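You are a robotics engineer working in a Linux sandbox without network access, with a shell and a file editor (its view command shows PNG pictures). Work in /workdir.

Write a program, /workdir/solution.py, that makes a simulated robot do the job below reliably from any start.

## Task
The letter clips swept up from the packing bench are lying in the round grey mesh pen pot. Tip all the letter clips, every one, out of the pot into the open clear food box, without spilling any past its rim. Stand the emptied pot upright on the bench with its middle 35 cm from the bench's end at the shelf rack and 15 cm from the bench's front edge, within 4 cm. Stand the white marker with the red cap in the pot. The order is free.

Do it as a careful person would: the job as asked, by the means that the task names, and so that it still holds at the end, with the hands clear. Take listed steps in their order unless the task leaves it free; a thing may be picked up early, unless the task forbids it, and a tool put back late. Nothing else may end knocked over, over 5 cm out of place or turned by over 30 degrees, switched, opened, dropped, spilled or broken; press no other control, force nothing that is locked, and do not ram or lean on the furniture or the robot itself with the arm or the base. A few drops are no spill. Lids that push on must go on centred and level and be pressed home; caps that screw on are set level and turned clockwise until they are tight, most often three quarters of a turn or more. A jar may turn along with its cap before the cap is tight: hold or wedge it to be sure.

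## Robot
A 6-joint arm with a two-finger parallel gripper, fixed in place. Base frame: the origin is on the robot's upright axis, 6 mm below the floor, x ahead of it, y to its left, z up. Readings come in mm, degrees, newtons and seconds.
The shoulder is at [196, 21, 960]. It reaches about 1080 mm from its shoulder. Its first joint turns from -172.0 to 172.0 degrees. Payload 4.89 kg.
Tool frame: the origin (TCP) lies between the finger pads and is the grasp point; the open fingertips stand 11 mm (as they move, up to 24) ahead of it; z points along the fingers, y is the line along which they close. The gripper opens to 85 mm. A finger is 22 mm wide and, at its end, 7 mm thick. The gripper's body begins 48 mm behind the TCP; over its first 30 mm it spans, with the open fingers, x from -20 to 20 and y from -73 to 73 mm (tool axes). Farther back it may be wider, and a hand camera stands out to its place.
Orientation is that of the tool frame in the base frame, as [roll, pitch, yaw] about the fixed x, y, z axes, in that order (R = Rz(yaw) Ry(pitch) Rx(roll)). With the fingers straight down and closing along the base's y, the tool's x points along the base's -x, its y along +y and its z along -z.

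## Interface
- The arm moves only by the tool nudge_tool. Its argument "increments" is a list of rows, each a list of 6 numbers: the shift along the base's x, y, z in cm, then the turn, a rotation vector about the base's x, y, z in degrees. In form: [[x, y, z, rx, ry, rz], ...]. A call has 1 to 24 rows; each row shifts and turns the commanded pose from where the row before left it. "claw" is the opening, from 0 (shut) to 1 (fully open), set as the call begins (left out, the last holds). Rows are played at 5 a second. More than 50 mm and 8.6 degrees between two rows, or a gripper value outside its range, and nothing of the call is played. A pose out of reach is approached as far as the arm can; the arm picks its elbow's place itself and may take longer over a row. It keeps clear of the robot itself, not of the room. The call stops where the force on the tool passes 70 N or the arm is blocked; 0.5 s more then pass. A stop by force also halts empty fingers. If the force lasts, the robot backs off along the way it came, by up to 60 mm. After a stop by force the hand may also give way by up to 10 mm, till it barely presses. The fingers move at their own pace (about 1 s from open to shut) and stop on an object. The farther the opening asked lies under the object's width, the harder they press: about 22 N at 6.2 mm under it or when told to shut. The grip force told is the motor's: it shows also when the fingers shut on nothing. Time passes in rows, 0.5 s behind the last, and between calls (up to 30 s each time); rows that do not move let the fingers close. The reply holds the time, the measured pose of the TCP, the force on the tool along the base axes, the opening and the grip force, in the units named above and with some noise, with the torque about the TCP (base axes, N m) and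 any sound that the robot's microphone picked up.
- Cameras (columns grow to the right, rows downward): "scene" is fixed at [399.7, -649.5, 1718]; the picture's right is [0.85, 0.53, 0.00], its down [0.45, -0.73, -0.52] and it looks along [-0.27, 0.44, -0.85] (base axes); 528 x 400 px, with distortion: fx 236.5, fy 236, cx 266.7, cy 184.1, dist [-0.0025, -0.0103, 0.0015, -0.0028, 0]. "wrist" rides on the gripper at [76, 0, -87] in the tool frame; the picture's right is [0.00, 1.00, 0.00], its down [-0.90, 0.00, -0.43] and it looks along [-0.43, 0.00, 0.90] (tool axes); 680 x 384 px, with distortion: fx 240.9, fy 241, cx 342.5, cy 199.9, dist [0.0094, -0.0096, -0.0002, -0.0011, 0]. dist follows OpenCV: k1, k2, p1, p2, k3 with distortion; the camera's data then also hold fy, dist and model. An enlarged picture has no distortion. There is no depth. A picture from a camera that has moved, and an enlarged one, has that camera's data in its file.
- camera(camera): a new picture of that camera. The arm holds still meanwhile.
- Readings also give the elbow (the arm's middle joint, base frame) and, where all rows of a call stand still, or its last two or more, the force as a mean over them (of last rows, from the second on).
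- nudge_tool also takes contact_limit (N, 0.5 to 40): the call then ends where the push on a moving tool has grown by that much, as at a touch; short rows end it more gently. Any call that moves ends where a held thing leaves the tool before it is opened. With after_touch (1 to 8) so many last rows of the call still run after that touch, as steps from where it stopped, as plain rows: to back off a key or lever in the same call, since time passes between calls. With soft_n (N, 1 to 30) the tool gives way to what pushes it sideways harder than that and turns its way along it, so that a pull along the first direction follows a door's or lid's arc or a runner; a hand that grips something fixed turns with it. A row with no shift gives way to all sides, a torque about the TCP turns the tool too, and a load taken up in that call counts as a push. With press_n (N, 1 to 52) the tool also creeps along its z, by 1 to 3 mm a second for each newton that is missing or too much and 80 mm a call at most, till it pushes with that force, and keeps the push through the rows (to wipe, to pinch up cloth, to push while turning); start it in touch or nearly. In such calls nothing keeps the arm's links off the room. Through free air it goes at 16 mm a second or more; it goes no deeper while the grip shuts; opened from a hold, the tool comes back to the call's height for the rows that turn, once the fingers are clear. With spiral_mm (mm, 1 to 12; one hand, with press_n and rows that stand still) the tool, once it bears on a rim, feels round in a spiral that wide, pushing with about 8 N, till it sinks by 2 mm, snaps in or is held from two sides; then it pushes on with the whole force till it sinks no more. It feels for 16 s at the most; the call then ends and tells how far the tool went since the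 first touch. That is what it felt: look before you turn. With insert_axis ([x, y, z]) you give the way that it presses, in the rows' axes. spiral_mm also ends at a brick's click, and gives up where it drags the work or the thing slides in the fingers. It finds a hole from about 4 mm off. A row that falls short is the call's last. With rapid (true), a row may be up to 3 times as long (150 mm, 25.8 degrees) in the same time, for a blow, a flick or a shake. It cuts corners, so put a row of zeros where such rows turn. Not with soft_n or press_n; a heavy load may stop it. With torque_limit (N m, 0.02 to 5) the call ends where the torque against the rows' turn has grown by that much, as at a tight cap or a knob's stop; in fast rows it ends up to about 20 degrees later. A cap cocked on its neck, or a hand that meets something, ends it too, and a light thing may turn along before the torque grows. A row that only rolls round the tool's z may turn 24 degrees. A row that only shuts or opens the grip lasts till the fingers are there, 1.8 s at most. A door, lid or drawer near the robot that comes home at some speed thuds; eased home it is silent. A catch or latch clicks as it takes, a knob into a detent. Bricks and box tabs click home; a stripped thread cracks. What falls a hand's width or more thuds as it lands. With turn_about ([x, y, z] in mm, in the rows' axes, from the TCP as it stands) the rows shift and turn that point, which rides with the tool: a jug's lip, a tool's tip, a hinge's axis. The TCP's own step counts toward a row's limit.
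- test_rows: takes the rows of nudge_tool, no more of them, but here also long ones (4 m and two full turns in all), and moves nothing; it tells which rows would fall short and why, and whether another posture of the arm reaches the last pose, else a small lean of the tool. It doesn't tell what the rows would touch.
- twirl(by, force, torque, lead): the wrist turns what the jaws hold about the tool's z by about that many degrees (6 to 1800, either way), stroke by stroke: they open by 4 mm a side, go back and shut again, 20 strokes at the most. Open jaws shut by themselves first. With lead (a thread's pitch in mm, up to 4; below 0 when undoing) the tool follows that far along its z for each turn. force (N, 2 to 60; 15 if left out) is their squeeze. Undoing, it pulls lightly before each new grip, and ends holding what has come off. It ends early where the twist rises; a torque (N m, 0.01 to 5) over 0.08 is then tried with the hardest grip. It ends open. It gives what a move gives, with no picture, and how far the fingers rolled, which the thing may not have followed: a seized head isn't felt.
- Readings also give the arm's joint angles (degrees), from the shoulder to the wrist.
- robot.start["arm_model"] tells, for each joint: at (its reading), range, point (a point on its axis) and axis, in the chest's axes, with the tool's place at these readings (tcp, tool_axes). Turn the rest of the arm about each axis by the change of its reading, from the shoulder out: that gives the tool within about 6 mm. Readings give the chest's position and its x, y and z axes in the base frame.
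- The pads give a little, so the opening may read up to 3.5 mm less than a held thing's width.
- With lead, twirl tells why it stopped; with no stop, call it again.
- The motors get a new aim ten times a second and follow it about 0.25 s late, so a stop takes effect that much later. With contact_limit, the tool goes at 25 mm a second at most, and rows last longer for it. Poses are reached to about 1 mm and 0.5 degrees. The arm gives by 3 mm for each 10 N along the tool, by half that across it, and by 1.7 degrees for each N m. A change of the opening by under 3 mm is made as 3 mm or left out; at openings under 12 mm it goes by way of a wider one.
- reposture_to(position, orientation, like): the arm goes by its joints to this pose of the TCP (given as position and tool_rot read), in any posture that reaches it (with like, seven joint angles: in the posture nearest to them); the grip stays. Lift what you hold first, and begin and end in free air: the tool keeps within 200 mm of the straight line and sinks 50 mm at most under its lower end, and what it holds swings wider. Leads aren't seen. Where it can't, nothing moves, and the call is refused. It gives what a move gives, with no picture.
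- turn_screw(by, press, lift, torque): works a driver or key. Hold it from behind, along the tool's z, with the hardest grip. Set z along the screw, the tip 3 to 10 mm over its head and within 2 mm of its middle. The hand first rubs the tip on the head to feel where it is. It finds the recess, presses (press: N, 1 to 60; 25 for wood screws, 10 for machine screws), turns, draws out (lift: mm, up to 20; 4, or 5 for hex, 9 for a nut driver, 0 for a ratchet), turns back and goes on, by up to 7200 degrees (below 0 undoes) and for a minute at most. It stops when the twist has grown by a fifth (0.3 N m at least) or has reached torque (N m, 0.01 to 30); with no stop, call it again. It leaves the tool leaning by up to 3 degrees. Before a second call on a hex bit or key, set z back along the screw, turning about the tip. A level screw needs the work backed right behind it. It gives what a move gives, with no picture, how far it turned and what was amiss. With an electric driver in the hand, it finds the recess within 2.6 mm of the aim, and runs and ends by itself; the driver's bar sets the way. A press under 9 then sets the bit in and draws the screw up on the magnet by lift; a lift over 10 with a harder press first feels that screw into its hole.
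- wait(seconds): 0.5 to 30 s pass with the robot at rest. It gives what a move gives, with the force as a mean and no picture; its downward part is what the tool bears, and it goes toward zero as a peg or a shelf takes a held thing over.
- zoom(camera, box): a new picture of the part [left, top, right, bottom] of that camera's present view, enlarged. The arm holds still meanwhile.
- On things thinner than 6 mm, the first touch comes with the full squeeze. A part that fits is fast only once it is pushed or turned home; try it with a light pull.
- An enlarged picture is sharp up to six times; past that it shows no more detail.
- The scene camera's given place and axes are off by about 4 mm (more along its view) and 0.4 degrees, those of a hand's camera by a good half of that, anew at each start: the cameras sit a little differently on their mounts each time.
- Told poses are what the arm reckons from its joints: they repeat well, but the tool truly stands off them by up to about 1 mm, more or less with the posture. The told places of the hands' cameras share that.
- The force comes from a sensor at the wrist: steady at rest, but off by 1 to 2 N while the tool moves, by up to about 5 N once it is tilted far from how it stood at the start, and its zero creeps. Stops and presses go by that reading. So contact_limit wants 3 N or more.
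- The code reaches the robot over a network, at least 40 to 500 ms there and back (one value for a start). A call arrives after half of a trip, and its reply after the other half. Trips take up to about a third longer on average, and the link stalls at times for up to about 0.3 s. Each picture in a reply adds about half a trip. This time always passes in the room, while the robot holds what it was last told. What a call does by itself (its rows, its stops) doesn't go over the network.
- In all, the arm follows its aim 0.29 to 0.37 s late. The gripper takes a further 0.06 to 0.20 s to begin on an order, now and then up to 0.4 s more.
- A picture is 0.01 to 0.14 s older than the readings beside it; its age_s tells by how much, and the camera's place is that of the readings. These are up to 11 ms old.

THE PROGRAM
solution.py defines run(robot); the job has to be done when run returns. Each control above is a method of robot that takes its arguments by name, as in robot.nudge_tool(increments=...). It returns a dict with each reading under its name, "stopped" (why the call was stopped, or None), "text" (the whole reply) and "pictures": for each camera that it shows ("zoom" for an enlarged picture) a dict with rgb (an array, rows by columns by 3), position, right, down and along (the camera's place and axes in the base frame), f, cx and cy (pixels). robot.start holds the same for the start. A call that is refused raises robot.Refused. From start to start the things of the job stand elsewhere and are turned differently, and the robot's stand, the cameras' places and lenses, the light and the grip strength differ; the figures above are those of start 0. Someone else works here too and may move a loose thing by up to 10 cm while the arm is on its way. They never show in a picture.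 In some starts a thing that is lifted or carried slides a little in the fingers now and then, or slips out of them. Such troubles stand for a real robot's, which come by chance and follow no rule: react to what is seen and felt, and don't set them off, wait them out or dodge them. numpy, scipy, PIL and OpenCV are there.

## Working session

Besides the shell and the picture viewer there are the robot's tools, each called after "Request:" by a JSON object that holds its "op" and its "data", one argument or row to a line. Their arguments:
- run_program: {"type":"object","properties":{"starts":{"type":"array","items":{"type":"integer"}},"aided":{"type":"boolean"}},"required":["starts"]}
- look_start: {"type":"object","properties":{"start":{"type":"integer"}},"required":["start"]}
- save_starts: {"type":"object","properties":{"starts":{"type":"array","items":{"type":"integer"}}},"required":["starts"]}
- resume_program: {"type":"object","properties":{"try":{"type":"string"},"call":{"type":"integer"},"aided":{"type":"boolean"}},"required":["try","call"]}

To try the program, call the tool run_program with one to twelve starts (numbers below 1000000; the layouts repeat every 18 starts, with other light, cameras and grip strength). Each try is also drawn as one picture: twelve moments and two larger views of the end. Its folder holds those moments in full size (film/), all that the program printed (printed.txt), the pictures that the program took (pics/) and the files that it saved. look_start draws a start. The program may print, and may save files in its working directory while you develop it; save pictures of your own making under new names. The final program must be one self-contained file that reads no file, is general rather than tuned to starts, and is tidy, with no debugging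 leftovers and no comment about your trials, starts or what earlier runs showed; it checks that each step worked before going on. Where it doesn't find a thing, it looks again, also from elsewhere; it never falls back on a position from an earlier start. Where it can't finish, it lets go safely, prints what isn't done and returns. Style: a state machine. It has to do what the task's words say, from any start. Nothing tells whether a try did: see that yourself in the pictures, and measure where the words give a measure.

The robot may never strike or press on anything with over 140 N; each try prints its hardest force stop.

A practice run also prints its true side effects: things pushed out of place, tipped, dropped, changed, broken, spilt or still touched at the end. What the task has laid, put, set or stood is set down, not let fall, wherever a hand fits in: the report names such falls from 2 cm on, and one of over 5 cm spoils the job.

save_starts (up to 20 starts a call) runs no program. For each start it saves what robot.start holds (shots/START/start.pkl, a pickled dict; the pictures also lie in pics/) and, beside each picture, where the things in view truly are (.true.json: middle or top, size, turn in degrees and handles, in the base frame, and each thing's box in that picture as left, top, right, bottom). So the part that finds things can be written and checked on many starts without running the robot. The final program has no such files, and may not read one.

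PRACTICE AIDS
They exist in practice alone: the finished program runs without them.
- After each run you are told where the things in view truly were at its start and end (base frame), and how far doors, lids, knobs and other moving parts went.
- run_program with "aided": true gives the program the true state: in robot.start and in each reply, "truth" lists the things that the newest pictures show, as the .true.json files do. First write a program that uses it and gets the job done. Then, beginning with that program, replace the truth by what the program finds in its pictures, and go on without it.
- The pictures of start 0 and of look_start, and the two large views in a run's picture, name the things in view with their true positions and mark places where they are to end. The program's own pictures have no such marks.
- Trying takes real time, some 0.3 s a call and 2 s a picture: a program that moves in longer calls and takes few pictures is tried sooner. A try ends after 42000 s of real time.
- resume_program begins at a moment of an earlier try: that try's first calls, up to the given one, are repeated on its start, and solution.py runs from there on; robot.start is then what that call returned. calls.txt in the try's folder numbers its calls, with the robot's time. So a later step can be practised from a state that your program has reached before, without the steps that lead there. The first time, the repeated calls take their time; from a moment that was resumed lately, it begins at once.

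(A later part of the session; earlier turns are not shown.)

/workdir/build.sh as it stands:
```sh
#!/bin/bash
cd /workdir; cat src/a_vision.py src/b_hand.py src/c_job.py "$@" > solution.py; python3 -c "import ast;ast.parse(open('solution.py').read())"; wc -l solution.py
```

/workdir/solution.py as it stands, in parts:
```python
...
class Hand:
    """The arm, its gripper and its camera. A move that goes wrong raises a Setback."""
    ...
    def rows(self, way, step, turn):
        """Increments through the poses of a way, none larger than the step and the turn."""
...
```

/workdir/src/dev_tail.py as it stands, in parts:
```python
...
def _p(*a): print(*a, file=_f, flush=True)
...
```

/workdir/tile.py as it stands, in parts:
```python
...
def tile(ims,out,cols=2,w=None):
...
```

```bash
cd /workdir && ls runs/036_start79 runs/036_start79/pics runs/036_start79/film && cat runs/036_start79/printed.txt && cut -c1-170 runs/036_start79/calls.txt | head -130
```

```text
runs/036_start79:
calls.txt
film
film.png
pics
printed.txt
solution.py

runs/036_start79/film:
00_0s.png
01_31s.png
02_59s.png
03_82s.png
04_103s.png
05_125s.png
06_151s.png
07_185s.png
08_225s.png
09_282s.png
10_333s.png
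11_381s.png

runs/036_start79/pics:
000_scene.json
000_scene.png
000_wrist.json
000_wrist.png
002_wrist.json
002_wrist.png
005_wrist.json
005_wrist.png
007_wrist.json
007_wrist.png
010_wrist.json
010_wrist.png
021_wrist.json
021_wrist.png
025_wrist.json
025_wrist.png
034_wrist.json
034_wrist.png
038_wrist.json
038_wrist.png
044_wrist.json
044_wrist.png
052_wrist.json
052_wrist.png
056_wrist.json
056_wrist.png
062_wrist.json
062_wrist.png
070_wrist.json
070_wrist.png
073_wrist.json
073_wrist.png
082_wrist.json
082_wrist.png
085_wrist.json
085_wrist.png
091_wrist.json
091_wrist.png
096_wrist.json
096_wrist.png
099_wrist.json
099_wrist.png
103_wrist.json
103_wrist.png
105_wrist.json
105_wrist.png
110_wrist.json
110_wrist.png
114_wrist.json
114_wrist.png
118_wrist.json
118_wrist.png
120_wrist.json
120_wrist.png
125_wrist.json
125_wrist.png
131_wrist.json
131_wrist.png
134_wrist.json
134_wrist.png
137_wrist.json
137_wrist.png
143_wrist.json
143_wrist.png
146_wrist.json
146_wrist.png
152_wrist.json
152_wrist.png
155_wrist.json
155_wrist.png
161_wrist.json
161_wrist.png
164_wrist.json
164_wrist.png
170_wrist.json
170_wrist.png
173_wrist.json
173_wrist.png
179_wrist.json
179_wrist.png
182_wrist.json
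182_wrist.png
188_wrist.json
188_wrist.png
191_wrist.json
191_wrist.png
197_wrist.json
197_wrist.png
200_wrist.json
200_wrist.png
206_wrist.json
206_wrist.png
209_wrist.json
209_wrist.png
Setback in take_pot: the pot slipped out of the fingers
Setback in take_pot: the pot slid in the fingers
Setback in take_pot: the pot slid in the fingers
Setback in take_pot: the pot slipped out of the fingers
Setback in stand_marker: the marker didn't come to stand where it should
Setback in stand_marker: the marker didn't come to stand where it should
Setback in stand_marker: the marker didn't come to stand where it should
Setback in stand_marker: the marker didn't come to stand where it should
Setback in stand_marker: the marker didn't come to stand where it should
Setback in stand_marker: the marker didn't come to stand where it should
Setback in stand_marker: the marker didn't come to stand where it should
Setback in stand_marker: the marker didn't come to stand where it should
Setback in stand_marker: the marker didn't come to stand where it should
Giving up: too many attempts at recover
Not done: standing the marker in the pot
1 3.1 s nudge_tool
2 3.2 s camera
3 6.2 s nudge_tool
4 6.3 s camera
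5 9.2 s nudge_tool
6 9.4 s camera
7 22.7 s nudge_tool
8 22.8 s camera
9 25.7 s nudge_tool
10 31.2 s nudge_tool
11 32.8 s nudge_tool
12 34.1 s nudge_tool
13 37.1 s nudge_tool
14 53.4 s nudge_tool
15 56.1 s nudge_tool
16 56.2 s camera
17 56.4 s test_rows
18 59.1 s nudge_tool
19 59.2 s camera
20 63.2 s nudge_tool
21 65.3 s nudge_tool
22 66.6 s nudge_tool
23 68.0 s nudge_tool
24 70.6 s wait
25 72.9 s nudge_tool
26 73.0 s camera
27 73.2 s test_rows
28 75.9 s nudge_tool
29 76.0 s camera
30 80.0 s nudge_tool
31 82.2 s nudge_tool
32 83.3 s nudge_tool
33 84.6 s nudge_tool
34 84.7 s camera
35 91.0 s nudge_tool
36 92.9 s nudge_tool
37 94.4 s nudge_tool
38 97.0 s wait
39 99.7 s nudge_tool
40 99.8 s camera
41 100.0 s test_rows
42 102.7 s nudge_tool
43 102.8 s camera
44 106.8 s nudge_tool
45 109.0 s nudge_tool
46 110.7 s nudge_tool
47 112.0 s nudge_tool
48 112.1 s camera
49 118.3 s nudge_tool
50 120.2 s nudge_tool
51 122.0 s nudge_tool
52 124.6 s wait
53 127.3 s nudge_tool
54 127.4 s camera
55 127.6 s test_rows
56 130.3 s nudge_tool
57 130.4 s camera
58 134.4 s nudge_tool
59 136.5 s nudge_tool
60 137.6 s nudge_tool
61 138.9 s nudge_tool
62 141.6 s wait
63 143.9 s nudge_tool
64 144.0 s camera
65 144.2 s test_rows
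66 146.9 s nudge_tool
67 147.0 s camera
68 151.0 s nudge_tool
69 153.1 s nudge_tool
70 154.2 s nudge_tool
71 155.6 s nudge_tool
72 155.7 s camera
73 156.3 s test_rows
74 161.8 s nudge_tool
75 166.9 s nudge_tool
76 167.0 s camera
77 167.9 s test_rows
78 169.4 s nudge_tool
79 169.6 s camera
80 172.0 s nudge_tool
81 175.5 s nudge_tool
82 175.6 s camera
83 179.2 s nudge_tool
84 179.3 s camera
85 179.9 s test_rows
86 184.6 s nudge_tool
87 187.6 s nudge_tool
88 187.7 s camera
89 190.4 s nudge_tool
90 192.3 s nudge_tool
91 193.9 s nudge_tool
92 194.0 s camera
93 199.6 s nudge_tool
94 203.9 s nudge_tool
95 204.0 s camera
96 206.3 s nudge_tool
97 206.4 s camera
98 206.8 s test_rows
99 208.3 s nudge_tool
100 210.4 s nudge_tool
101 210.5 s camera
102 214.1 s nudge_tool
103 215.0 s nudge_tool
104 217.5 s nudge_tool
105 218.6 s nudge_tool
106 219.9 s nudge_tool
107 220.0 s camera
108 224.7 s nudge_tool
109 224.8 s camera
110 225.1 s test_rows
111 227.2 s nudge_tool
112 227.3 s camera
113 233.0 s nudge_tool
114 235.9 s nudge_tool
115 238.5 s wait
116 241.0 s nudge_tool
117 241.1 s camera
118 241.4 s test_rows
119 243.5 s nudge_tool
120 243.6 s camera
121 249.3 s nudge_tool
122 252.3 s nudge_tool
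123 254.9 s wait
124 257.6 s nudge_tool
125 257.7 s camera
126 258.0 s test_rows
127 260.3 s nudge_tool
128 260.4 s camera
129 266.1 s nudge_tool
130 268.9 s nudge_tool
```

View /workdir/runs/036_start79/film.png

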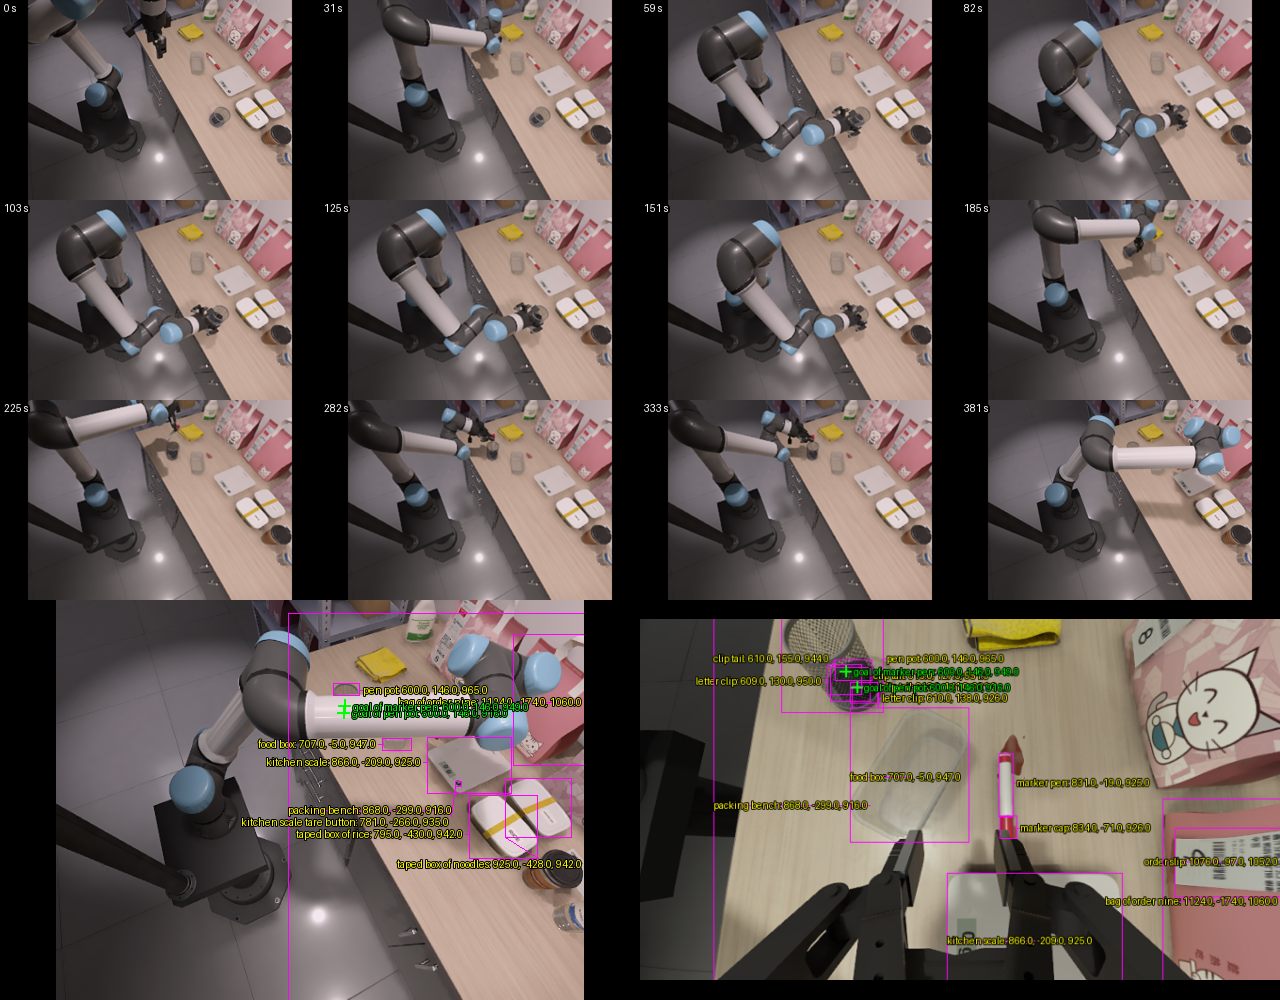

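```bash
cd /workdir && cat tile.py evl.py sh.py && python3 -c "
from tile import tile
import cv2
fs=['062','070','073','082','085','091','096','099']
from PIL import Image
import numpy as np
tile([np.array(Image.open(f'runs/036_start79/pics/{f}_wrist.png').convert('RGB')) for f in ['085','091','096','099','103','105','110','114']],'pics/t.png',2)
"
```

```text
import sys,cv2,numpy as np
def tile(ims,out,cols=2,w=None):
    ims=[cv2.imread(i) if isinstance(i,str) else i for i in ims]
    if w: ims=[cv2.resize(i,(w,int(i.shape[0]*w/i.shape[1])),interpolation=cv2.INTER_AREA) for i in ims]
    H=max(i.shape[0] for i in ims);W=max(i.shape[1] for i in ims)
    rows=(len(ims)+cols-1)//cols
    o=np.zeros((rows*H,cols*W,3),np.uint8)
    for k,i in enumerate(ims):
        if i.ndim==2: i=i[...,None]
        o[k//cols*H:k//cols*H+i.shape[0],k%cols*W:k%cols*W+i.shape[1]]=i
    cv2.imwrite(out,o)
if __name__=='__main__':
    tile(sys.argv[3:],'/workdir/pics/t.png',int(sys.argv[1]),int(sys.argv[2]) or None)
import pickle,re,sys,warnings,numpy as np,cv2
warnings.simplefilter('ignore')
exec(open('src/a_vision.py').read())
from tile import tile
def bench_of(run):
    l=[x for x in open(f'runs/{run}/log.txt') if 'match_bench' in x][-1]
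    v=[float(x) for x in re.findall(r'-?\d+\.?\d*',l)]
    return Place(np.array(v[:3]),v[3],0)
def view_of(run,i):
    d=pickle.load(open(f'runs/{run}/shots.pkl','rb'))[i]
    m=pickle.load(open(f'runs/{run}/shots.pkl','rb'))[-1]['mount']
    v=View(*d['shot'],m)
    for p in hand_parts(d['opening']): v.hide(v.tcp+p@v.tool.T)
    v.keep_to(bench_of(run)); v.rgb=d['shot'][0]['rgb']; return v
CASES=[('017_start32',[7,8,10,11,12],(736,-250),-51),('017_start28',[11,12,13,16],(579,-470),-61),('015_start1',[14,15,16],(748,159),41),('014_start10',[0,1,2,4,5],(739,169),42)]
if __name__=='__main__':
  ims=[]
  for run,idx,xy,az in CASES:
    b=bench_of(run)
    for i in idx:
        v=view_of(run,i)
        mid=np.r_[xy,b.foot[2]+40]
        s,pl=best_place(v,pot_score,around(mid,4,1),az+span(8,2),[90],49*UP)
        print(run,i,'pot %.2f'%s,to_base(pl,49*UP).round(),pl.azimuth,'lying %.2f'%lying_pot_score(v,pl.foot[None],axes(pl.azimuth,90))[0])
        c=v.project(mid,np.zeros(3))[0][0,0]; r=int(v.project(mid,np.zeros(3))[1][0,0]*85)
        crop=lambda a: cv2.resize(cv2.getRectSubPix(a,(2*r,2*r),(float(c.real),float(c.imag))),(200,200),interpolation=cv2.INTER_CUBIC)
        y=np.uint8(np.clip(np.nan_to_num(v.yellow,nan=-1)*400+200,0,255))
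        ims.append(np.vstack([crop(np.ascontiguousarray(v.rgb[...,::-1])),crop(cv2.cvtColor(y,cv2.COLOR_GRAY2BGR))]))
  tile([ims[k] for k in (0,1,2,5,6,7,9,10,11,13,15,16)],'pics/t.png',6)
import pickle,sys,cv2,numpy as np
from tile import tile
def shots(d): return pickle.load(open(f'/workdir/runs/{d}/shots.pkl','rb'))
if __name__=='__main__':
    L=shots(sys.argv[1]); tile([np.uint8(255*(L[int(i)]['shot'][0]['rgb'][...,::-1]/255.)**0.8) for i in sys.argv[2:]],'pics/t.png',2)
```

View /workdir/pics/t.png

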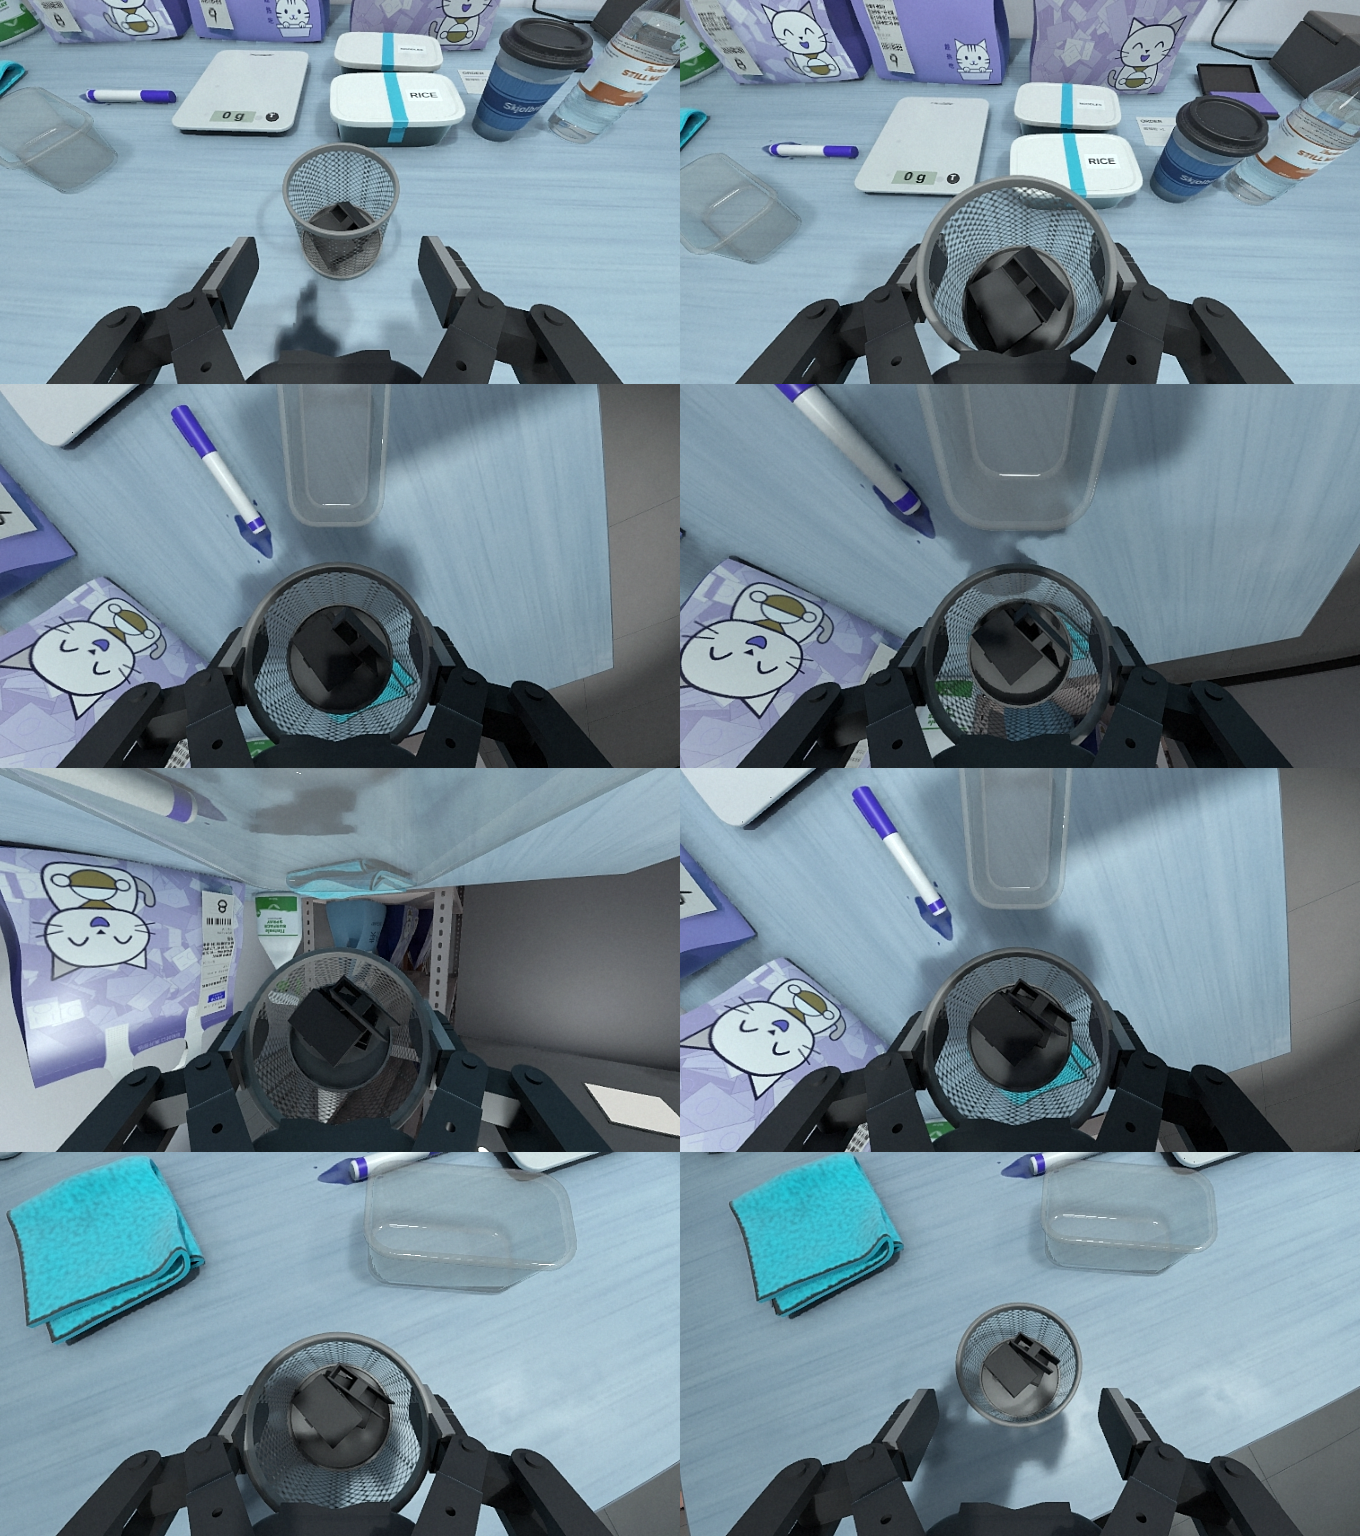

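```bash
cd /workdir && cat runs/036_start76/printed.txt; ls runs/036_start76/pics | grep png | tr '\n' ' '; tail -22 runs/036_start76/calls.txt | tr '\n' ';'; cat runs/036_start76/pics/021_wrist.json; echo; cat runs/036_start81/printed.txt;  ls runs/036_start81/pics | grep png | tr '\n' ' '; ls runs | wc -l
```

```text
Setback in take_pot: the pot slipped out of the fingers
Giving up: the arm can't reach where it has to go
Not done: tipping the clips into the box; standing the pot at its place; standing the marker in the pot
Not sure that every clip is in the box: the full pot fell over, and one may be lost.
000_scene.png 000_wrist.png 002_wrist.png 005_wrist.png 007_wrist.png 010_wrist.png 021_wrist.png 025_wrist.png 034_wrist.png 043_wrist.png 050_wrist.png 31 88.1 s nudge_tool;32 89.5 s nudge_tool;33 89.6 s camera;34 94.4 s nudge_tool;35 96.7 s nudge_tool;36 97.8 s nudge_tool;37 99.9 s nudge_tool;38 100.1 s camera;39 100.8 s test_rows;40 100.9 s test_rows;41 101.1 s test_rows;42 101.3 s test_rows;43 101.5 s test_rows;44 101.7 s test_rows;45 101.9 s test_rows;46 102.0 s test_rows;47 102.2 s test_rows;48 104.2 s nudge_tool;49 106.7 s nudge_tool;50 108.7 s nudge_tool;51 110.5 s nudge_tool;52 112.0 s nudge_tool;{"position": [566.0, -430.9, 1240.2], "right": [-0.027, -0.9996, -0.0065], "down": [-0.9949, 0.0262, 0.0979], "along": [-0.0978, 0.009, -0.9952], "f": 240.9, "cx": 342.5, "cy": 199.9, "fy": 241.0, "dist": [0.0094, -0.0096, -0.0002, -0.0011, 0], "model": "radial", "age_s": 0.023}
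Setback in take_pot: the pot slipped out of the fingers
Setback in pour: the box has moved
Setback in take_marker: the marker slipped out of the fingers
Not sure that every clip is in the box: the full pot fell over, and one may be lost.
000_scene.png 000_wrist.png 002_wrist.png 005_wrist.png 007_wrist.png 010_wrist.png 021_wrist.png 025_wrist.png 034_wrist.png 038_wrist.png 045_wrist.png 048_wrist.png 055_wrist.png 058_wrist.png 062_wrist.png 065_wrist.png 070_wrist.png 075_wrist.png 077_wrist.png 080_wrist.png 084_wrist.png 091_wrist.png 094_wrist.png 097_wrist.png 103_wrist.png 105_wrist.png 108_wrist.png 111_wrist.png 117_wrist.png 122_wrist.png 125_wrist.png 128_wrist.png 131_wrist.png 135_wrist.png 140_wrist.png 142_wrist.png 145_wrist.png 149_wrist.png 160_wrist.png 165_wrist.png 172_wrist.png 174_wrist.png 177_wrist.png 184_wrist.png 129
```

View /workdir/runs/036_start76/film.png

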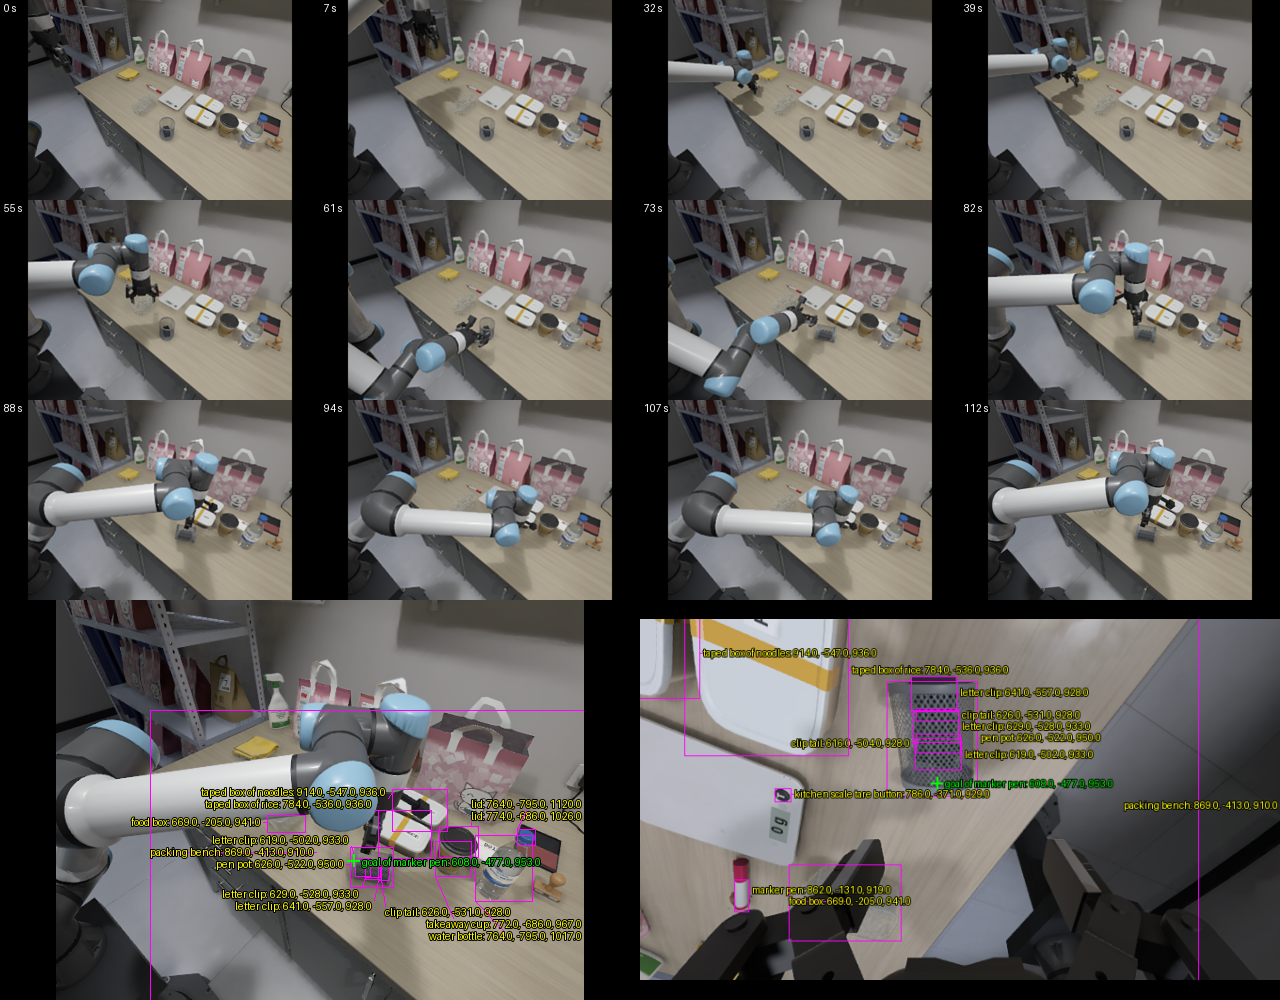

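```bash
cd /workdir && cp solution.py solution_036.py && cp -r src src_036 && cat >> src/dev_tail.py <<'EOF'
def _reaches(s, way):
    t = s.robot.test_rows(increments=s.rows(way, 1000, 40))["text"]
    ok = "would fall short" not in t
    if not ok: _p('   UNREACH', ' | '.join(map(_fmt, way)), '\n      ', t[:600])
    return ok
Hand.reaches = _reaches
EOF
./build.sh src/dev_tail.py
```

```text
1105 solution.py
```

Request:
{"op": "run_program", "data": {
  "starts": [76,79,81]
}}

```text
start 76: the program ran to its end; ended at 219 s after 99 calls; force stops 0; side effects: none; picture: runs/037_start76/film.png
truly, at the start (base frame, mm): pen pot middle [586.0, -431.0, 959.0], turned -43.0 degrees; food box middle [669.0, -205.0, 941.0], turned -5.0 degrees; letter clip middle [587.0, -430.0, 920.0], turned -43.0 degrees; letter clip middle [587.0, -430.0, 933.0], turned -43.0 degrees; letter clip middle [587.0, -430.0, 946.0], turned -43.0 degrees; packing bench top [869.0, -413.0, 910.0], turned -95.0 degrees; marker pen middle [862.0, -131.0, 919.0], turned -5.0 degrees
truly, at the end (base frame, mm): pen pot middle [646.0, 59.0, 959.0], turned -61.0 degrees; food box middle [669.0, -205.0, 941.0], turned -5.0 degrees; letter clip middle [674.0, -214.0, 928.0], turned 85.0 degrees; letter clip middle [639.0, -219.0, 932.0], turned 85.0 degrees; letter clip middle [627.0, -191.0, 920.0], turned 110.0 degrees; packing bench top [869.0, -413.0, 910.0], turned -95.0 degrees; marker pen middle [645.0, 59.0, 974.0], turned 63.0 degrees; marker cap middle [645.0, 60.0, 1026.0], turned 63.0 degrees; clip tail middle [631.0, -190.0, 925.0], turned to -0.0 degrees (shut 0.0, open 22.0); clip tail middle [680.0, -215.0, 932.0], turned to -0.0 degrees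 (shut 0.0, open 22.0); clip tail middle [646.0, -220.0, 934.0], turned to -0.0 degrees (shut 0.0, open 22.0); cleaning cloth middle [897.0, 187.0, 923.0], its own corners [[824.0, 260.0, 913.0], [820.0, 246.0, 919.0], [812.0, 248.0, 925.0], [833.0, 260.0, 931.0]], 28% lying open; top drawer middle [742.0, 39.0, 780.0], slid to 0.0 (shut 0.0, open 475.0)
truly, parts that move: clip tail turns from 0 (shut) to 22 (open) degrees: -0 at the start, -0 to -0 on the way, -0 at the end; top drawer slides from 0 (shut) to 475 (open) mm: 0 at the start, 0 to 0 on the way, 0 at the end; second drawer slides from 0 (shut) to 475 (open) mm: 0 at the start, 0 to 0 on the way, 0 at the end; kitchen scale tare button slides from 0 (shut) to 2 (open) mm: -0 at the start, -0 to -0 on the way, -0 at the end; clip tail turns from 0 (shut) to 22 (open) degrees: -0 at the start, -0 to -0 on the way, -0 at the end; clip tail turns from 0 (shut) to 22 (open) degrees: -0 at the start, -0 to -0 on the way, -0 at the end; clip tail turns from 0 (shut) to 22 (open) degrees: -0 at the start, -0 to -0 on the way, -0 at the end; clip tail turns from 0 (shut) to 22 (open) degrees: -0 at the start, -0 to -0 on the way, -0 at the end
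Setback in take_pot: the pot slid in the fingers
Setback in place_pot: the pot slipped out of the fingers
The job is done.
goal [644.4  56.6 910.7]

start 79: the program ran to its end; ended at 155 s after 70 calls; force stops 0; side effects: none; picture: runs/037_start79/film.png
truly, at the start (base frame, mm): pen pot middle [614.0, -382.0, 965.0], turned 93.0 degrees; food box middle [707.0, -5.0, 947.0], turned 64.0 degrees; letter clip middle [612.0, -382.0, 926.0], turned 93.0 degrees; letter clip middle [612.0, -382.0, 939.0], turned 93.0 degrees; letter clip middle [612.0, -382.0, 952.0], turned 93.0 degrees; packing bench top [868.0, -299.0, 916.0], turned -89.0 degrees; marker pen middle [833.0, -19.0, 925.0], turned 1.0 degrees
truly, at the end (base frame, mm): pen pot middle [599.0, 146.0, 965.0], turned 68.0 degrees; food box middle [707.0, -6.0, 947.0], turned 64.0 degrees; letter clip middle [707.0, -57.0, 942.0], turned 41.0 degrees; letter clip middle [690.0, -1.0, 942.0], turned 13.0 degrees; packing bench top [868.0, -299.0, 916.0], turned -89.0 degrees; marker pen middle [597.0, 147.0, 980.0], turned 74.0 degrees; marker cap middle [597.0, 149.0, 1032.0], turned 74.0 degrees; clip tail middle [688.0, 4.0, 946.0], turned to -0.0 degrees (shut 0.0, open 22.0); clip tail middle [686.0, -38.0, 931.0], turned to -0.0 degrees (shut 0.0, open 22.0); clip tail middle [703.0, -53.0, 946.0], turned to -0.0 degrees (shut 0.0, open 22.0); cleaning cloth middle [837.0, 300.0, 929.0], its own corners [[757.0, 366.0, 919.0], [754.0, 352.0, 925.0], [746.0, 353.0, 931.0], [766.0, 367.0, 937.0]], 28% lying open; top drawer middle [697.0, 138.0, 786.0], slid to 0.0 (shut 0.0, open 475.0)
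truly, parts that move: clip tail turns from 0 (shut) to 22 (open) degrees: -0 at the start, -0 to -0 on the way, -0 at the end; top drawer slides from 0 (shut) to 475 (open) mm: 0 at the start, 0 to 0 on the way, 0 at the end; second drawer slides from 0 (shut) to 475 (open) mm: 0 at the start, 0 to 0 on the way, 0 at the end; kitchen scale tare button slides from 0 (shut) to 2 (open) mm: -0 at the start, -0 to -0 on the way, -0 at the end; clip tail turns from 0 (shut) to 22 (open) degrees: -0 at the start, -0 to -0 on the way, -0 at the end; clip tail turns from 0 (shut) to 22 (open) degrees: -0 at the start, -0 to -0 on the way, -0 at the end; clip tail turns from 0 (shut) to 22 (open) degrees: -0 at the start, -0 to -0 on the way, -0 at the end; clip tail turns from 0 (shut) to 22 (open) degrees: -0 at the start, -0 to -0 on the way, -0 at the end
The job is done.
goal [599.5 146.5 916.4]

start 81: the program ran to its end; ended at 369 s after 131 calls; force stops 0; side effects: pen pot tipped; picture: runs/037_start81/film.png
truly, at the start (base frame, mm): pen pot middle [613.0, -249.0, 956.0], turned 12.0 degrees; food box middle [625.0, -81.0, 938.0], turned 140.0 degrees; letter clip middle [613.0, -247.0, 917.0], turned 12.0 degrees; letter clip middle [613.0, -247.0, 930.0], turned 12.0 degrees; letter clip middle [613.0, -247.0, 943.0], turned 12.0 degrees; packing bench top [900.0, -194.0, 907.0], turned -83.0 degrees; marker pen middle [836.0, 81.0, 916.0], turned 7.0 degrees
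truly, at the end (base frame, mm): pen pot middle [669.0, 234.0, 947.0], turned 96.0 degrees; food box middle [624.0, -80.0, 938.0], turned 140.0 degrees; letter clip middle [634.0, -93.0, 918.0], turned 157.0 degrees; letter clip middle [596.0, -77.0, 927.0], turned -133.0 degrees; letter clip middle [587.0, -49.0, 927.0], turned 47.0 degrees; packing bench top [900.0, -194.0, 907.0], turned -83.0 degrees; marker pen middle [836.0, 81.0, 916.0], turned 7.0 degrees; cleaning cloth middle [807.0, 399.0, 920.0], its own corners [[721.0, 456.0, 910.0], [719.0, 442.0, 916.0], [711.0, 442.0, 922.0], [729.0, 458.0, 928.0]], 28% lying open; clip tail middle [591.0, -53.0, 930.0], turned to -0.0 degrees (shut 0.0, open 22.0); marker cap middle [843.0, 30.0, 916.0], turned 7.0 degrees; top drawer middle [684.0, 223.0, 777.0], slid to 0.0 (shut 0.0, open 475.0); clip tail middle [595.0, -77.0, 934.0], turned to -0.0 degrees (shut 0.0, open 22.0); clip tail middle [633.0, -97.0, 913.0], turned to -0.0 degrees (shut 0.0, open 22.0); order slip middle [1029.0, 330.0, 1041.0], its own corners [[996.0, 347.0, 936.0], [1001.0, 291.0, 935.0], [1077.0, 316.0, 1148.0], [1065.0, 373.0, 1148.0]], 41% lying open; kitchen scale middle [889.0, -104.0, 916.0], turned -83.0 degrees
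truly, parts that move: clip tail turns from 0 (shut) to 22 (open) degrees: -0 at the start, -0 to -0 on the way, -0 at the end; top drawer slides from 0 (shut) to 475 (open) mm: 0 at the start, 0 to 0 on the way, 0 at the end; second drawer slides from 0 (shut) to 475 (open) mm: 0 at the start, 0 to 0 on the way, 0 at the end; kitchen scale tare button slides from 0 (shut) to 2 (open) mm: -0 at the start, -0 to -0 on the way, -0 at the end; clip tail turns from 0 (shut) to 22 (open) degrees: -0 at the start, -0 to -0 on the way, -0 at the end; clip tail turns from 0 (shut) to 22 (open) degrees: -0 at the start, -0 to -0 on the way, -0 at the end; clip tail turns from 0 (shut) to 22 (open) degrees: -0 at the start, -0 to -0 on the way, -0 at the end; spray bottle trigger turns from 0 (shut) to 20 (open) degrees: -0 at the start, -0 to -0 on the way, -0 at the end
Setback in place_pot: the pot slipped out of the fingers
Setback in place_pot: the pot slipped out of the fingers
Setback in take_pot: the pot has moved
Setback in recover: a pose was out of reach
Setback in take_pot: the pot has moved
Setback in recover: a pose was out of reach
Setback in take_pot: the pot has moved
Setback in recover: a pose was out of reach
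Setback in take_pot: the pot has moved
Setback in recover: a pose was out of reach
Setback in take_pot: the pot has moved
Setback in recover: a pose was out of reach
Setback in take_pot: the pot has moved
Giving up: too many attempts at recover
Not done: tipping the clips into the box; standing the pot at its place; standing the marker in the pot
goal [588.3 219.7 906.7]
```

```bash
cd /workdir && awk '/== place_pot/{c++} c>=1' runs/037_start81/log.txt | cut -c1-260 | head -130
```

```text
== place_pot
   free_spot . 62.00 -> [588.3 219.7 906.7]
  t104.5 [ 601.2  239.1 1050.3] 56 8 w 73.6 F [-0.3, -0.8, -0.2] stopped in row 18: the held thing left the tool; the commanded pose is now the measured on thud
== recover
== take_pot
  t113.1 [ 559.7  199.1 1327.8] 180 -0 w 85.2 F [0.4, -0.1, -0.3]  
   pic 11
     match standing_pot 0.22 [ 977.  -314.7  906.7] az0
     match lying_pot 0.29 [517.7  70.9 906.7] az58
  t120.2 [ 620.8  149.6 1208.5] 120 10 w 85.2 F [-0.5, -0.2, -0.2]  
   pic 12
     match standing_pot 0.23 [922.3 464.  906.7] az0
     match lying_pot 0.23 [522.1  81.8 906.7] az63
  t127.2 [ 599.3  -79.7 1328.3] 180 0 w 85.2 F [0.2, 0.2, -0.7]  
   pic 13
     match standing_pot 0.21 [ 834.6 -310.3  906.7] az0
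     match lying_pot 0.34 [510.7  58.9 906.7] az60
  t134.9 [ 720.5  -79.8 1207.2] 90 10 w 85.2 F [-0.5, -0.1, -0.4]  
   pic 14
     match standing_pot 0.21 [ 862.  -327.3  906.7] az0
     match lying_pot 0.23 [511.6  63.9 906.7] az237
  t141.5 [ 620.  -349.9 1207.6] 90 10 w 85.2 F [-0.3, -0.2, -0.6]  
   pic 15
     match standing_pot 0.14 [ 977.5 -142.4  906.7] az0
     match lying_pot 0.26 [ 923.  -537.1  906.7] az262
  t149.2 [ 560.2 -379.7 1328.6] 180 -0 w 85.2 F [0.2, -0.3, -0.6]  
   pic 16
     match standing_pot 0.22 [ 842.8 -282.1  906.7] az0
     match lying_pot 0.54 [510.5  61.5 906.7] az240
  t157.2 [ 485.6   18.2 1036.6] 240 -10 w 85.2 F [0.0, -0.7, -0.2]  
   pic 17
     match standing_pot 0.16 [572.9 170.3 906.7] az0
     match lying_pot 0.61 [510.9  60.1 906.7] az239
  t161.5 [ 476.7    2.1 1012.2] 239 -30 w 85.2 F [-1.0, -1.2, 0.0]  
   pic 18
     match lying_pot 0.52 [509.9  59.1 906.7] az239
   confirm pot . -> [-1. -1.  0.]
  t167.0 [493.9  33.5 946.2] 239 -30 w 85.2 F [-0.6, -1.3, 0.0]  
  t169.2 [493.9  33.4 946.5] 239 -30 w 77.6 F [-1.0, -1.1, 0.0]  
  t170.6 [493.8  33.4 966.6] 239 -30 w 77.6 F [-1.1, -1.4, -2.1]  
  t172.7 [ 493.5   33.2 1076.1] 239 5 w 77.2 F [-0.5, -0.2, -1.8]  
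   pic 19
     follow 0.26 [-4.2  0.7 82.5] 57.5
== place_pot
   free_spot . 62.00 -> [588.3 219.7 906.7]
  t179.8 [ 611.   214.2 1007.8] 346 7 w 73.2 F [-0.7, -0.4, 0.1] stopped in row 22: the held thing left the tool; the commanded pose is now the measured on 
== recover
  t185.2 [ 610.8  214.2 1007.7] 346 7 w 85.2 F [-0.8, -0.3, 0.2]  
  t187.2 [ 603.4  216.2 1067.5] 346 7 w 85.2 F [-0.5, -0.5, -0.7]  
== take_pot
  t193.1 [ 565.8  202.1 1299.4] 201 1 w 85.2 F [-0.3, -0.1, -0.7]  
  t195.1 [ 560.6  199.2 1327.1] 180 -0 w 85.2 F [-0.3, -0.4, -0.6]  
   pic 20
     match standing_pot 0.22 [ 978.6 -315.9  906.7] az0
     match lying_pot 0.47 [665.7 233.2 906.7] az6
  t204.2 [ 692.9  227.7 1140.7] 332 -9 w 85.2 F [-0.5, -0.2, -0.7]  
  t206.7 [ 716.1  233.6 1036.8] 359 -10 w 85.2 F [0.5, -0.5, -0.3]  
   pic 21
     match standing_pot 0.17 [728.9 332.2 906.7] az0
     match lying_pot 0.62 [668.3 233.6 906.7] az5
  t211.1 [ 735.5  235.7 1011.2] 359 -30 w 85.2 F [0.5, 0.2, 0.4]  
   pic 22
     match lying_pot 0.38 [583.3 224.6 906.7] az184
     match standing_pot 0.17 [752.7 105.6 906.7] az0
     match lying_pot 0.38 [583.3 224.6 906.7] az184
== recover
  t217.9 [ 735.8  235.5 1011.3] 359 -30 w 85.2 F [0.5, 0.4, 0.3]  
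  t219.5 [ 749.2  235.3 1036. ] 359 -30 w 85.2 F [1.0, 0.9, 0.3]  
== recover
== take_pot
  t228.2 [ 565.3  216.8 1106.9] 231 -15 w 85.2 F [-0.3, -1.0, -0.5]  
  t231.3 [ 533.7  222.  1037. ] 184 -10 w 85.2 F [-0.6, -0.6, -0.3]  
   pic 23
     match standing_pot 0.18 [662.9 311.6 906.7] az0
     match lying_pot 0.47 [665.1 234.2 906.7] az4
  t238.7 [ 624.5  211.5 1107. ] 326 -26 w 85.2 F [0.4, 0.1, 0.1]  
  t241.9 [ 732.1  237.5 1011.2] 360 -30 w 85.2 F [1.0, 0.3, 0.7]  
   pic 24
     match lying_pot 0.40 [585.1 224.2 906.7] az185
     match standing_pot 0.16 [750.5 107.2 906.7] az0
     match lying_pot 0.40 [585.1 224.2 906.7] az185
== recover
  t248.4 [ 732.   237.1 1011.5] 359 -30 w 85.2 F [1.0, 0.5, 0.3]  
  t250.1 [ 746.9  236.1 1038.8] 359 -30 w 85.2 F [0.9, 0.3, 0.7]  
== recover
== take_pot
  t258.8 [ 565.   216.1 1106.7] 232 -15 w 85.2 F [-0.1, -1.0, 0.0]  
  t261.9 [ 535.4  219.8 1036.4] 185 -10 w 85.2 F [-0.8, -0.9, 0.0]  
   pic 25
     match standing_pot 0.20 [664.9 305.  906.7] az0
     match lying_pot 0.47 [664.1 234.2 906.7] az5
  t269.4 [ 618.9  211.7 1106.6] 319 -26 w 85.2 F [0.6, -0.4, -0.6]  
  t272.6 [ 730.1  237.4 1011.7] 359 -30 w 85.2 F [0.5, 0.5, 0.5]  
   pic 26
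     match lying_pot 0.40 [588.3 226.2 906.7] az183
     match standing_pot 0.15 [747.7 105.2 906.7] az0
     match lying_pot 0.40 [588.3 226.2 906.7] az183
== recover
  t279.1 [ 730.   237.  1011.8] 359 -30 w 85.2 F [1.0, 0.6, 0.6]  
  t280.7 [ 746.8  236.4 1041.4] 359 -30 w 85.2 F [0.5, 0.6, 0.1]  
== recover
== take_pot
  t289.4 [ 568.1  218.9 1106.6] 231 -15 w 85.2 F [-0.1, -1.1, -0.6]  
  t292.4 [ 538.7  223.9 1036.4] 183 -10 w 85.2 F [-0.6, -0.9, -0.4]  
   pic 27
     match standing_pot 0.18 [665.5 312.  906.7] az0
     match lying_pot 0.48 [663.3 232.8 906.7] az6
  t299.8 [ 621.   212.1 1106.8] 319 -25 w 85.2 F [0.4, 0.0, -0.1]  
  t303.1 [ 730.5  235.6 1011.3] 360 -30 w 85.2 F [1.2, 0.4, 0.2]  
   pic 28
     match lying_pot 0.39 [583.7 227.2 906.7] az182
     match standing_pot 0.13 [533.9 244.8 906.7] az0
     match lying_pot 0.39 [583.7 227.2 906.7] az182
== recover
  t309.8 [ 730.4  235.3 1011.4] 360 -30 w 85.2 F [1.0, 0.6, 0.4]  
  t311.4 [ 746.8  235.3 1040.8] 359 -30 w 85.2 F [0.9, 0.5, -0.3]  
== recover
== take_pot
  t320.1 [ 564.   218.8 1106.9] 229 -15 w 85.2 F [0.1, -1.1, -0.3]  
  t323.2 [ 533.1  225.  1036.6] 182 -10 w 85.2 F [-0.4, -0.6, 0.4]  
   pic 29
     match standing_pot 0.17 [664.7 309.8 906.7] az0
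     match lying_pot 0.46 [662.1 233.6 906.7] az5
  t330.6 [ 618.7  212.6 1107.7] 318 -26 w 85.2 F [0.3, 0.3, 0.2]  
  t333.8 [ 728.1  236.4 1012. ] 360 -30 w 85.2 F [1.0, 0.4, 0.4]  
   pic 30
     match lying_pot 0.40 [585.5 227.6 906.7] az181
     match standing_pot 0.15 [747.5 105.6 906.7] az0
     match lying_pot 0.40 [585.5 227.6 906.7] az181
== recover
```

Request:
{"op": "resume_program", "data": {
  "try": "036_start76",
  "call": 25
}}

```text
start 76: the program ran to its end; ended at 174 s after 41 calls; force stops 0; side effects: pen pot tipped; picture: runs/038_start76/film.png
truly, at the start (base frame, mm): pen pot middle [586.0, -431.0, 959.0], turned -43.0 degrees; food box middle [669.0, -205.0, 941.0], turned -5.0 degrees; letter clip middle [587.0, -430.0, 920.0], turned -43.0 degrees; letter clip middle [587.0, -430.0, 933.0], turned -43.0 degrees; letter clip middle [587.0, -430.0, 946.0], turned -43.0 degrees; packing bench top [869.0, -413.0, 910.0], turned -95.0 degrees; marker pen middle [862.0, -131.0, 919.0], turned -5.0 degrees
truly, at the end (base frame, mm): pen pot middle [628.0, -524.0, 950.0], turned 23.0 degrees; food box middle [669.0, -205.0, 941.0], turned -5.0 degrees; letter clip middle [622.0, -504.0, 932.0], turned 80.0 degrees; letter clip middle [633.0, -532.0, 933.0], turned 92.0 degrees; letter clip middle [645.0, -562.0, 928.0], turned 111.0 degrees; packing bench top [869.0, -413.0, 910.0], turned -95.0 degrees; marker pen middle [862.0, -131.0, 919.0], turned -5.0 degrees; clip tail middle [619.0, -506.0, 927.0], turned to -0.0 degrees (shut 0.0, open 22.0); clip tail middle [630.0, -534.0, 928.0], turned to -0.0 degrees (shut 0.0, open 22.0); taped box of rice middle [784.0, -536.0, 936.0], turned -92.0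 degrees; lid middle [774.0, -686.0, 1026.0], turned -95.0 degrees; takeaway cup middle [772.0, -686.0, 967.0], turned -95.0 degrees; kitchen scale tare button middle [786.0, -371.0, 929.0], slid to -0.0 (shut 0.0, open 2.0); lid middle [764.0, -795.0, 1120.0], turned -95.0 degrees; water bottle middle [764.0, -795.0, 1017.0], turned -95.0 degrees; taped box of noodles middle [914.0, -547.0, 936.0], turned -99.0 degrees
truly, parts that move: clip tail turns from 0 (shut) to 22 (open) degrees: -0 at the start, -0 to -0 on the way, -0 at the end; top drawer slides from 0 (shut) to 475 (open) mm: 0 at the start, 0 to 0 on the way, 0 at the end; second drawer slides from 0 (shut) to 475 (open) mm: 0 at the start, 0 to 0 on the way, 0 at the end; clip tail turns from 0 (shut) to 22 (open) degrees: -0 at the start, -0 to -0 on the way, -0 at the end; clip tail turns from 0 (shut) to 22 (open) degrees: -0 at the start, -0 to -0 on the way, -0 at the end; clip tail turns from 0 (shut) to 22 (open) degrees: -0 at the start, -0 to -0 on the way, -0 at the end; kitchen scale tare button slides from 0 (shut) to 2 (open) mm: -0 at the start, -0 to -0 on the way, -0 at the end; clip tail turns from 0 (shut) to 22 (open) degrees: -0 at the start, -0 to -0 on the way, -0 at the end
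Giving up: the arm can't reach where it has to go
Not done: tipping the clips into the box; standing the pot at its place; standing the marker in the pot
Not sure that every clip is in the box: the full pot fell over, and one may be lost.
goal [644.   56.4 910.8]
```

```bash
cd /workdir && awk '/== take_pot/{c++} c>=1' runs/038_start76/log.txt | cut -c1-620 | head -26; python3 sh.py 037_start81 11 12 13 16 21 22
```

```text
== take_pot
  t146.3 [ 593.9 -519.8 1064.2] 293 -10 w 85.2 F [0.7, 0.2, -0.3]  
  t147.3 [ 603.9 -529.  1040.6] 293 -10 w 85.2 F [0.4, -0.5, -0.4]  
   pic 4
     match standing_pot 0.23 [ 626.3 -535.9  910.8] az0
     match lying_pot 0.49 [ 626.5 -520.9  910.8] az291
   UNREACH [ 573.3 -502.2 1110.8] 293 -10 | [ 509.3 -457.2 1110.8] 291 -30 | [ 650.5 -584.  1015.8] 291 -30 | [ 637.1 -548.9  950.8] 291 -30 | [ 637.1 -548.9  970.8] 291 -30 
       would fall short: row 3, 4, 5 (row 3: joint 3 at its end (1 is at the shoulder); short by 128.0 mm and 0.0 degrees; no clear posture reaches the last pose from here; it does with the tool turned by [-13.0, -25.0, -11.0] degrees about the base axes)
   UNREACH [ 573.3 -502.2 1110.8] 293 -10 | [ 557.4 -490.7 1110.8] 291 -15 | [ 644.  -567.1 1023.2] 291 -15 | [ 637.1 -548.9  950.8] 291 -15 | [ 637.1 -548.9  970.8] 291 -15 
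       would fall short: row 3 (row 3: joint 3 at its end (1 is at the shoulder); short by 20.0 mm and 0.0 degrees; another posture of the arm reaches the last pose)
  t151.2 [ 639.7 -555.  1025.7] 291 -5 w 85.2 F [0.6, 0.0, -0.1]  
   pic 5
     match lying_pot 0.52 [ 626.9 -521.9  910.8] az291
   confirm pot . -> [ 0.5 -1.   0. ]
  t156.1 [ 637.8 -549.6  950.6] 291 -5 w 85.2 F [0.6, -0.1, 0.1]  
  t158.3 [ 637.8 -549.6  950.8] 291 -5 w 78.4 F [0.9, -0.1, 0.5]  
  t159.5 [ 638.  -549.5  970.2] 291 -5 w 78.4 F [0.5, 0.2, -2.0]  
  t161.1 [ 634.1 -546.3 1054.2] 291 5 w 77.2 F [0.7, -0.4, -2.1]  
   pic 6
     follow 0.20 [ 0.  0. 79.] 85.0
== pour
   UNREACH [ 633.9 -546.1 1054.2] 291 5 | [ 633.9 -546.1 1054.2] 291 5 | [ 749.7 -206.9 1116.9] 175 5 | [ 663.7 -183.2 1116.9] 175 25 | [ 777.9 -214.7 1116.9] 175 25 | [ 760.7 -213.  1054. ] 175 20 | [ 735.6 -210.7 1040. ] 175 7 | [ 727.7 -209.9 1023.8] 175 -5 | [ 724.1 -209.6 1017.3] 175 -10 | [ 711.4 -208.4 1020. ] 175 -27 | [ 700.7 -207.4 1019.3] 175 -41 
       would fall short: row 7, 8 (row 7: joint 3 at its end (1 is at the shoulder); short by 44.0 mm and 0.0 degrees; another posture of the arm reaches the last pose)
   UNREACH [ 633.9 -546.1 1054.2] 291 5 | [ 633.9 -546.1 1054.2] 291 5 | [ 749.7 -206.9 1116.9] 175 5 | [ 663.7 -183.2 1116.9] 175 25 | [ 777.9 -214.7 1116.9] 175 25 | [ 760.7 -213.  1054. ] 175 20 | [ 735.6 -210.7 1040. ] 175 7 | [ 727.7 -209.9 1023.8] 175 -5 | [ 724.1 -209.6 1017.3] 175 -10 | [ 711.4 -208.4 1020. ] 175 -27 | [ 700.7 -207.4 1019.3] 175 -41 
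       would fall short: row 7, 8 (row 7: joint 3 at its end (1 is at the shoulder); short by 44.0 mm and 0.0 degrees; another posture of the arm reaches the last pose)
   UNREACH [ 633.9 -546.1 1054.2] 291 5 | [ 633.9 -546.1 1054.2] 291 5 | [ 556.  -193.7 1116.9] 355 5 | [ 556.  -193.7 1116.9] 355 25 | [ 556.  -193.7 1116.9] 355 25 | [ 573.3 -195.3 1054. ] 355 20 | [ 598.4 -197.7 1040. ] 355 7 | [ 606.2 -198.4 1023.8] 355 -5 | [ 609.8 -198.8 1017.3] 355 -10 | [ 622.5 -200.  1020. ] 355 -27 | [ 633.3 -201.  1019.3] 355 -41 
```

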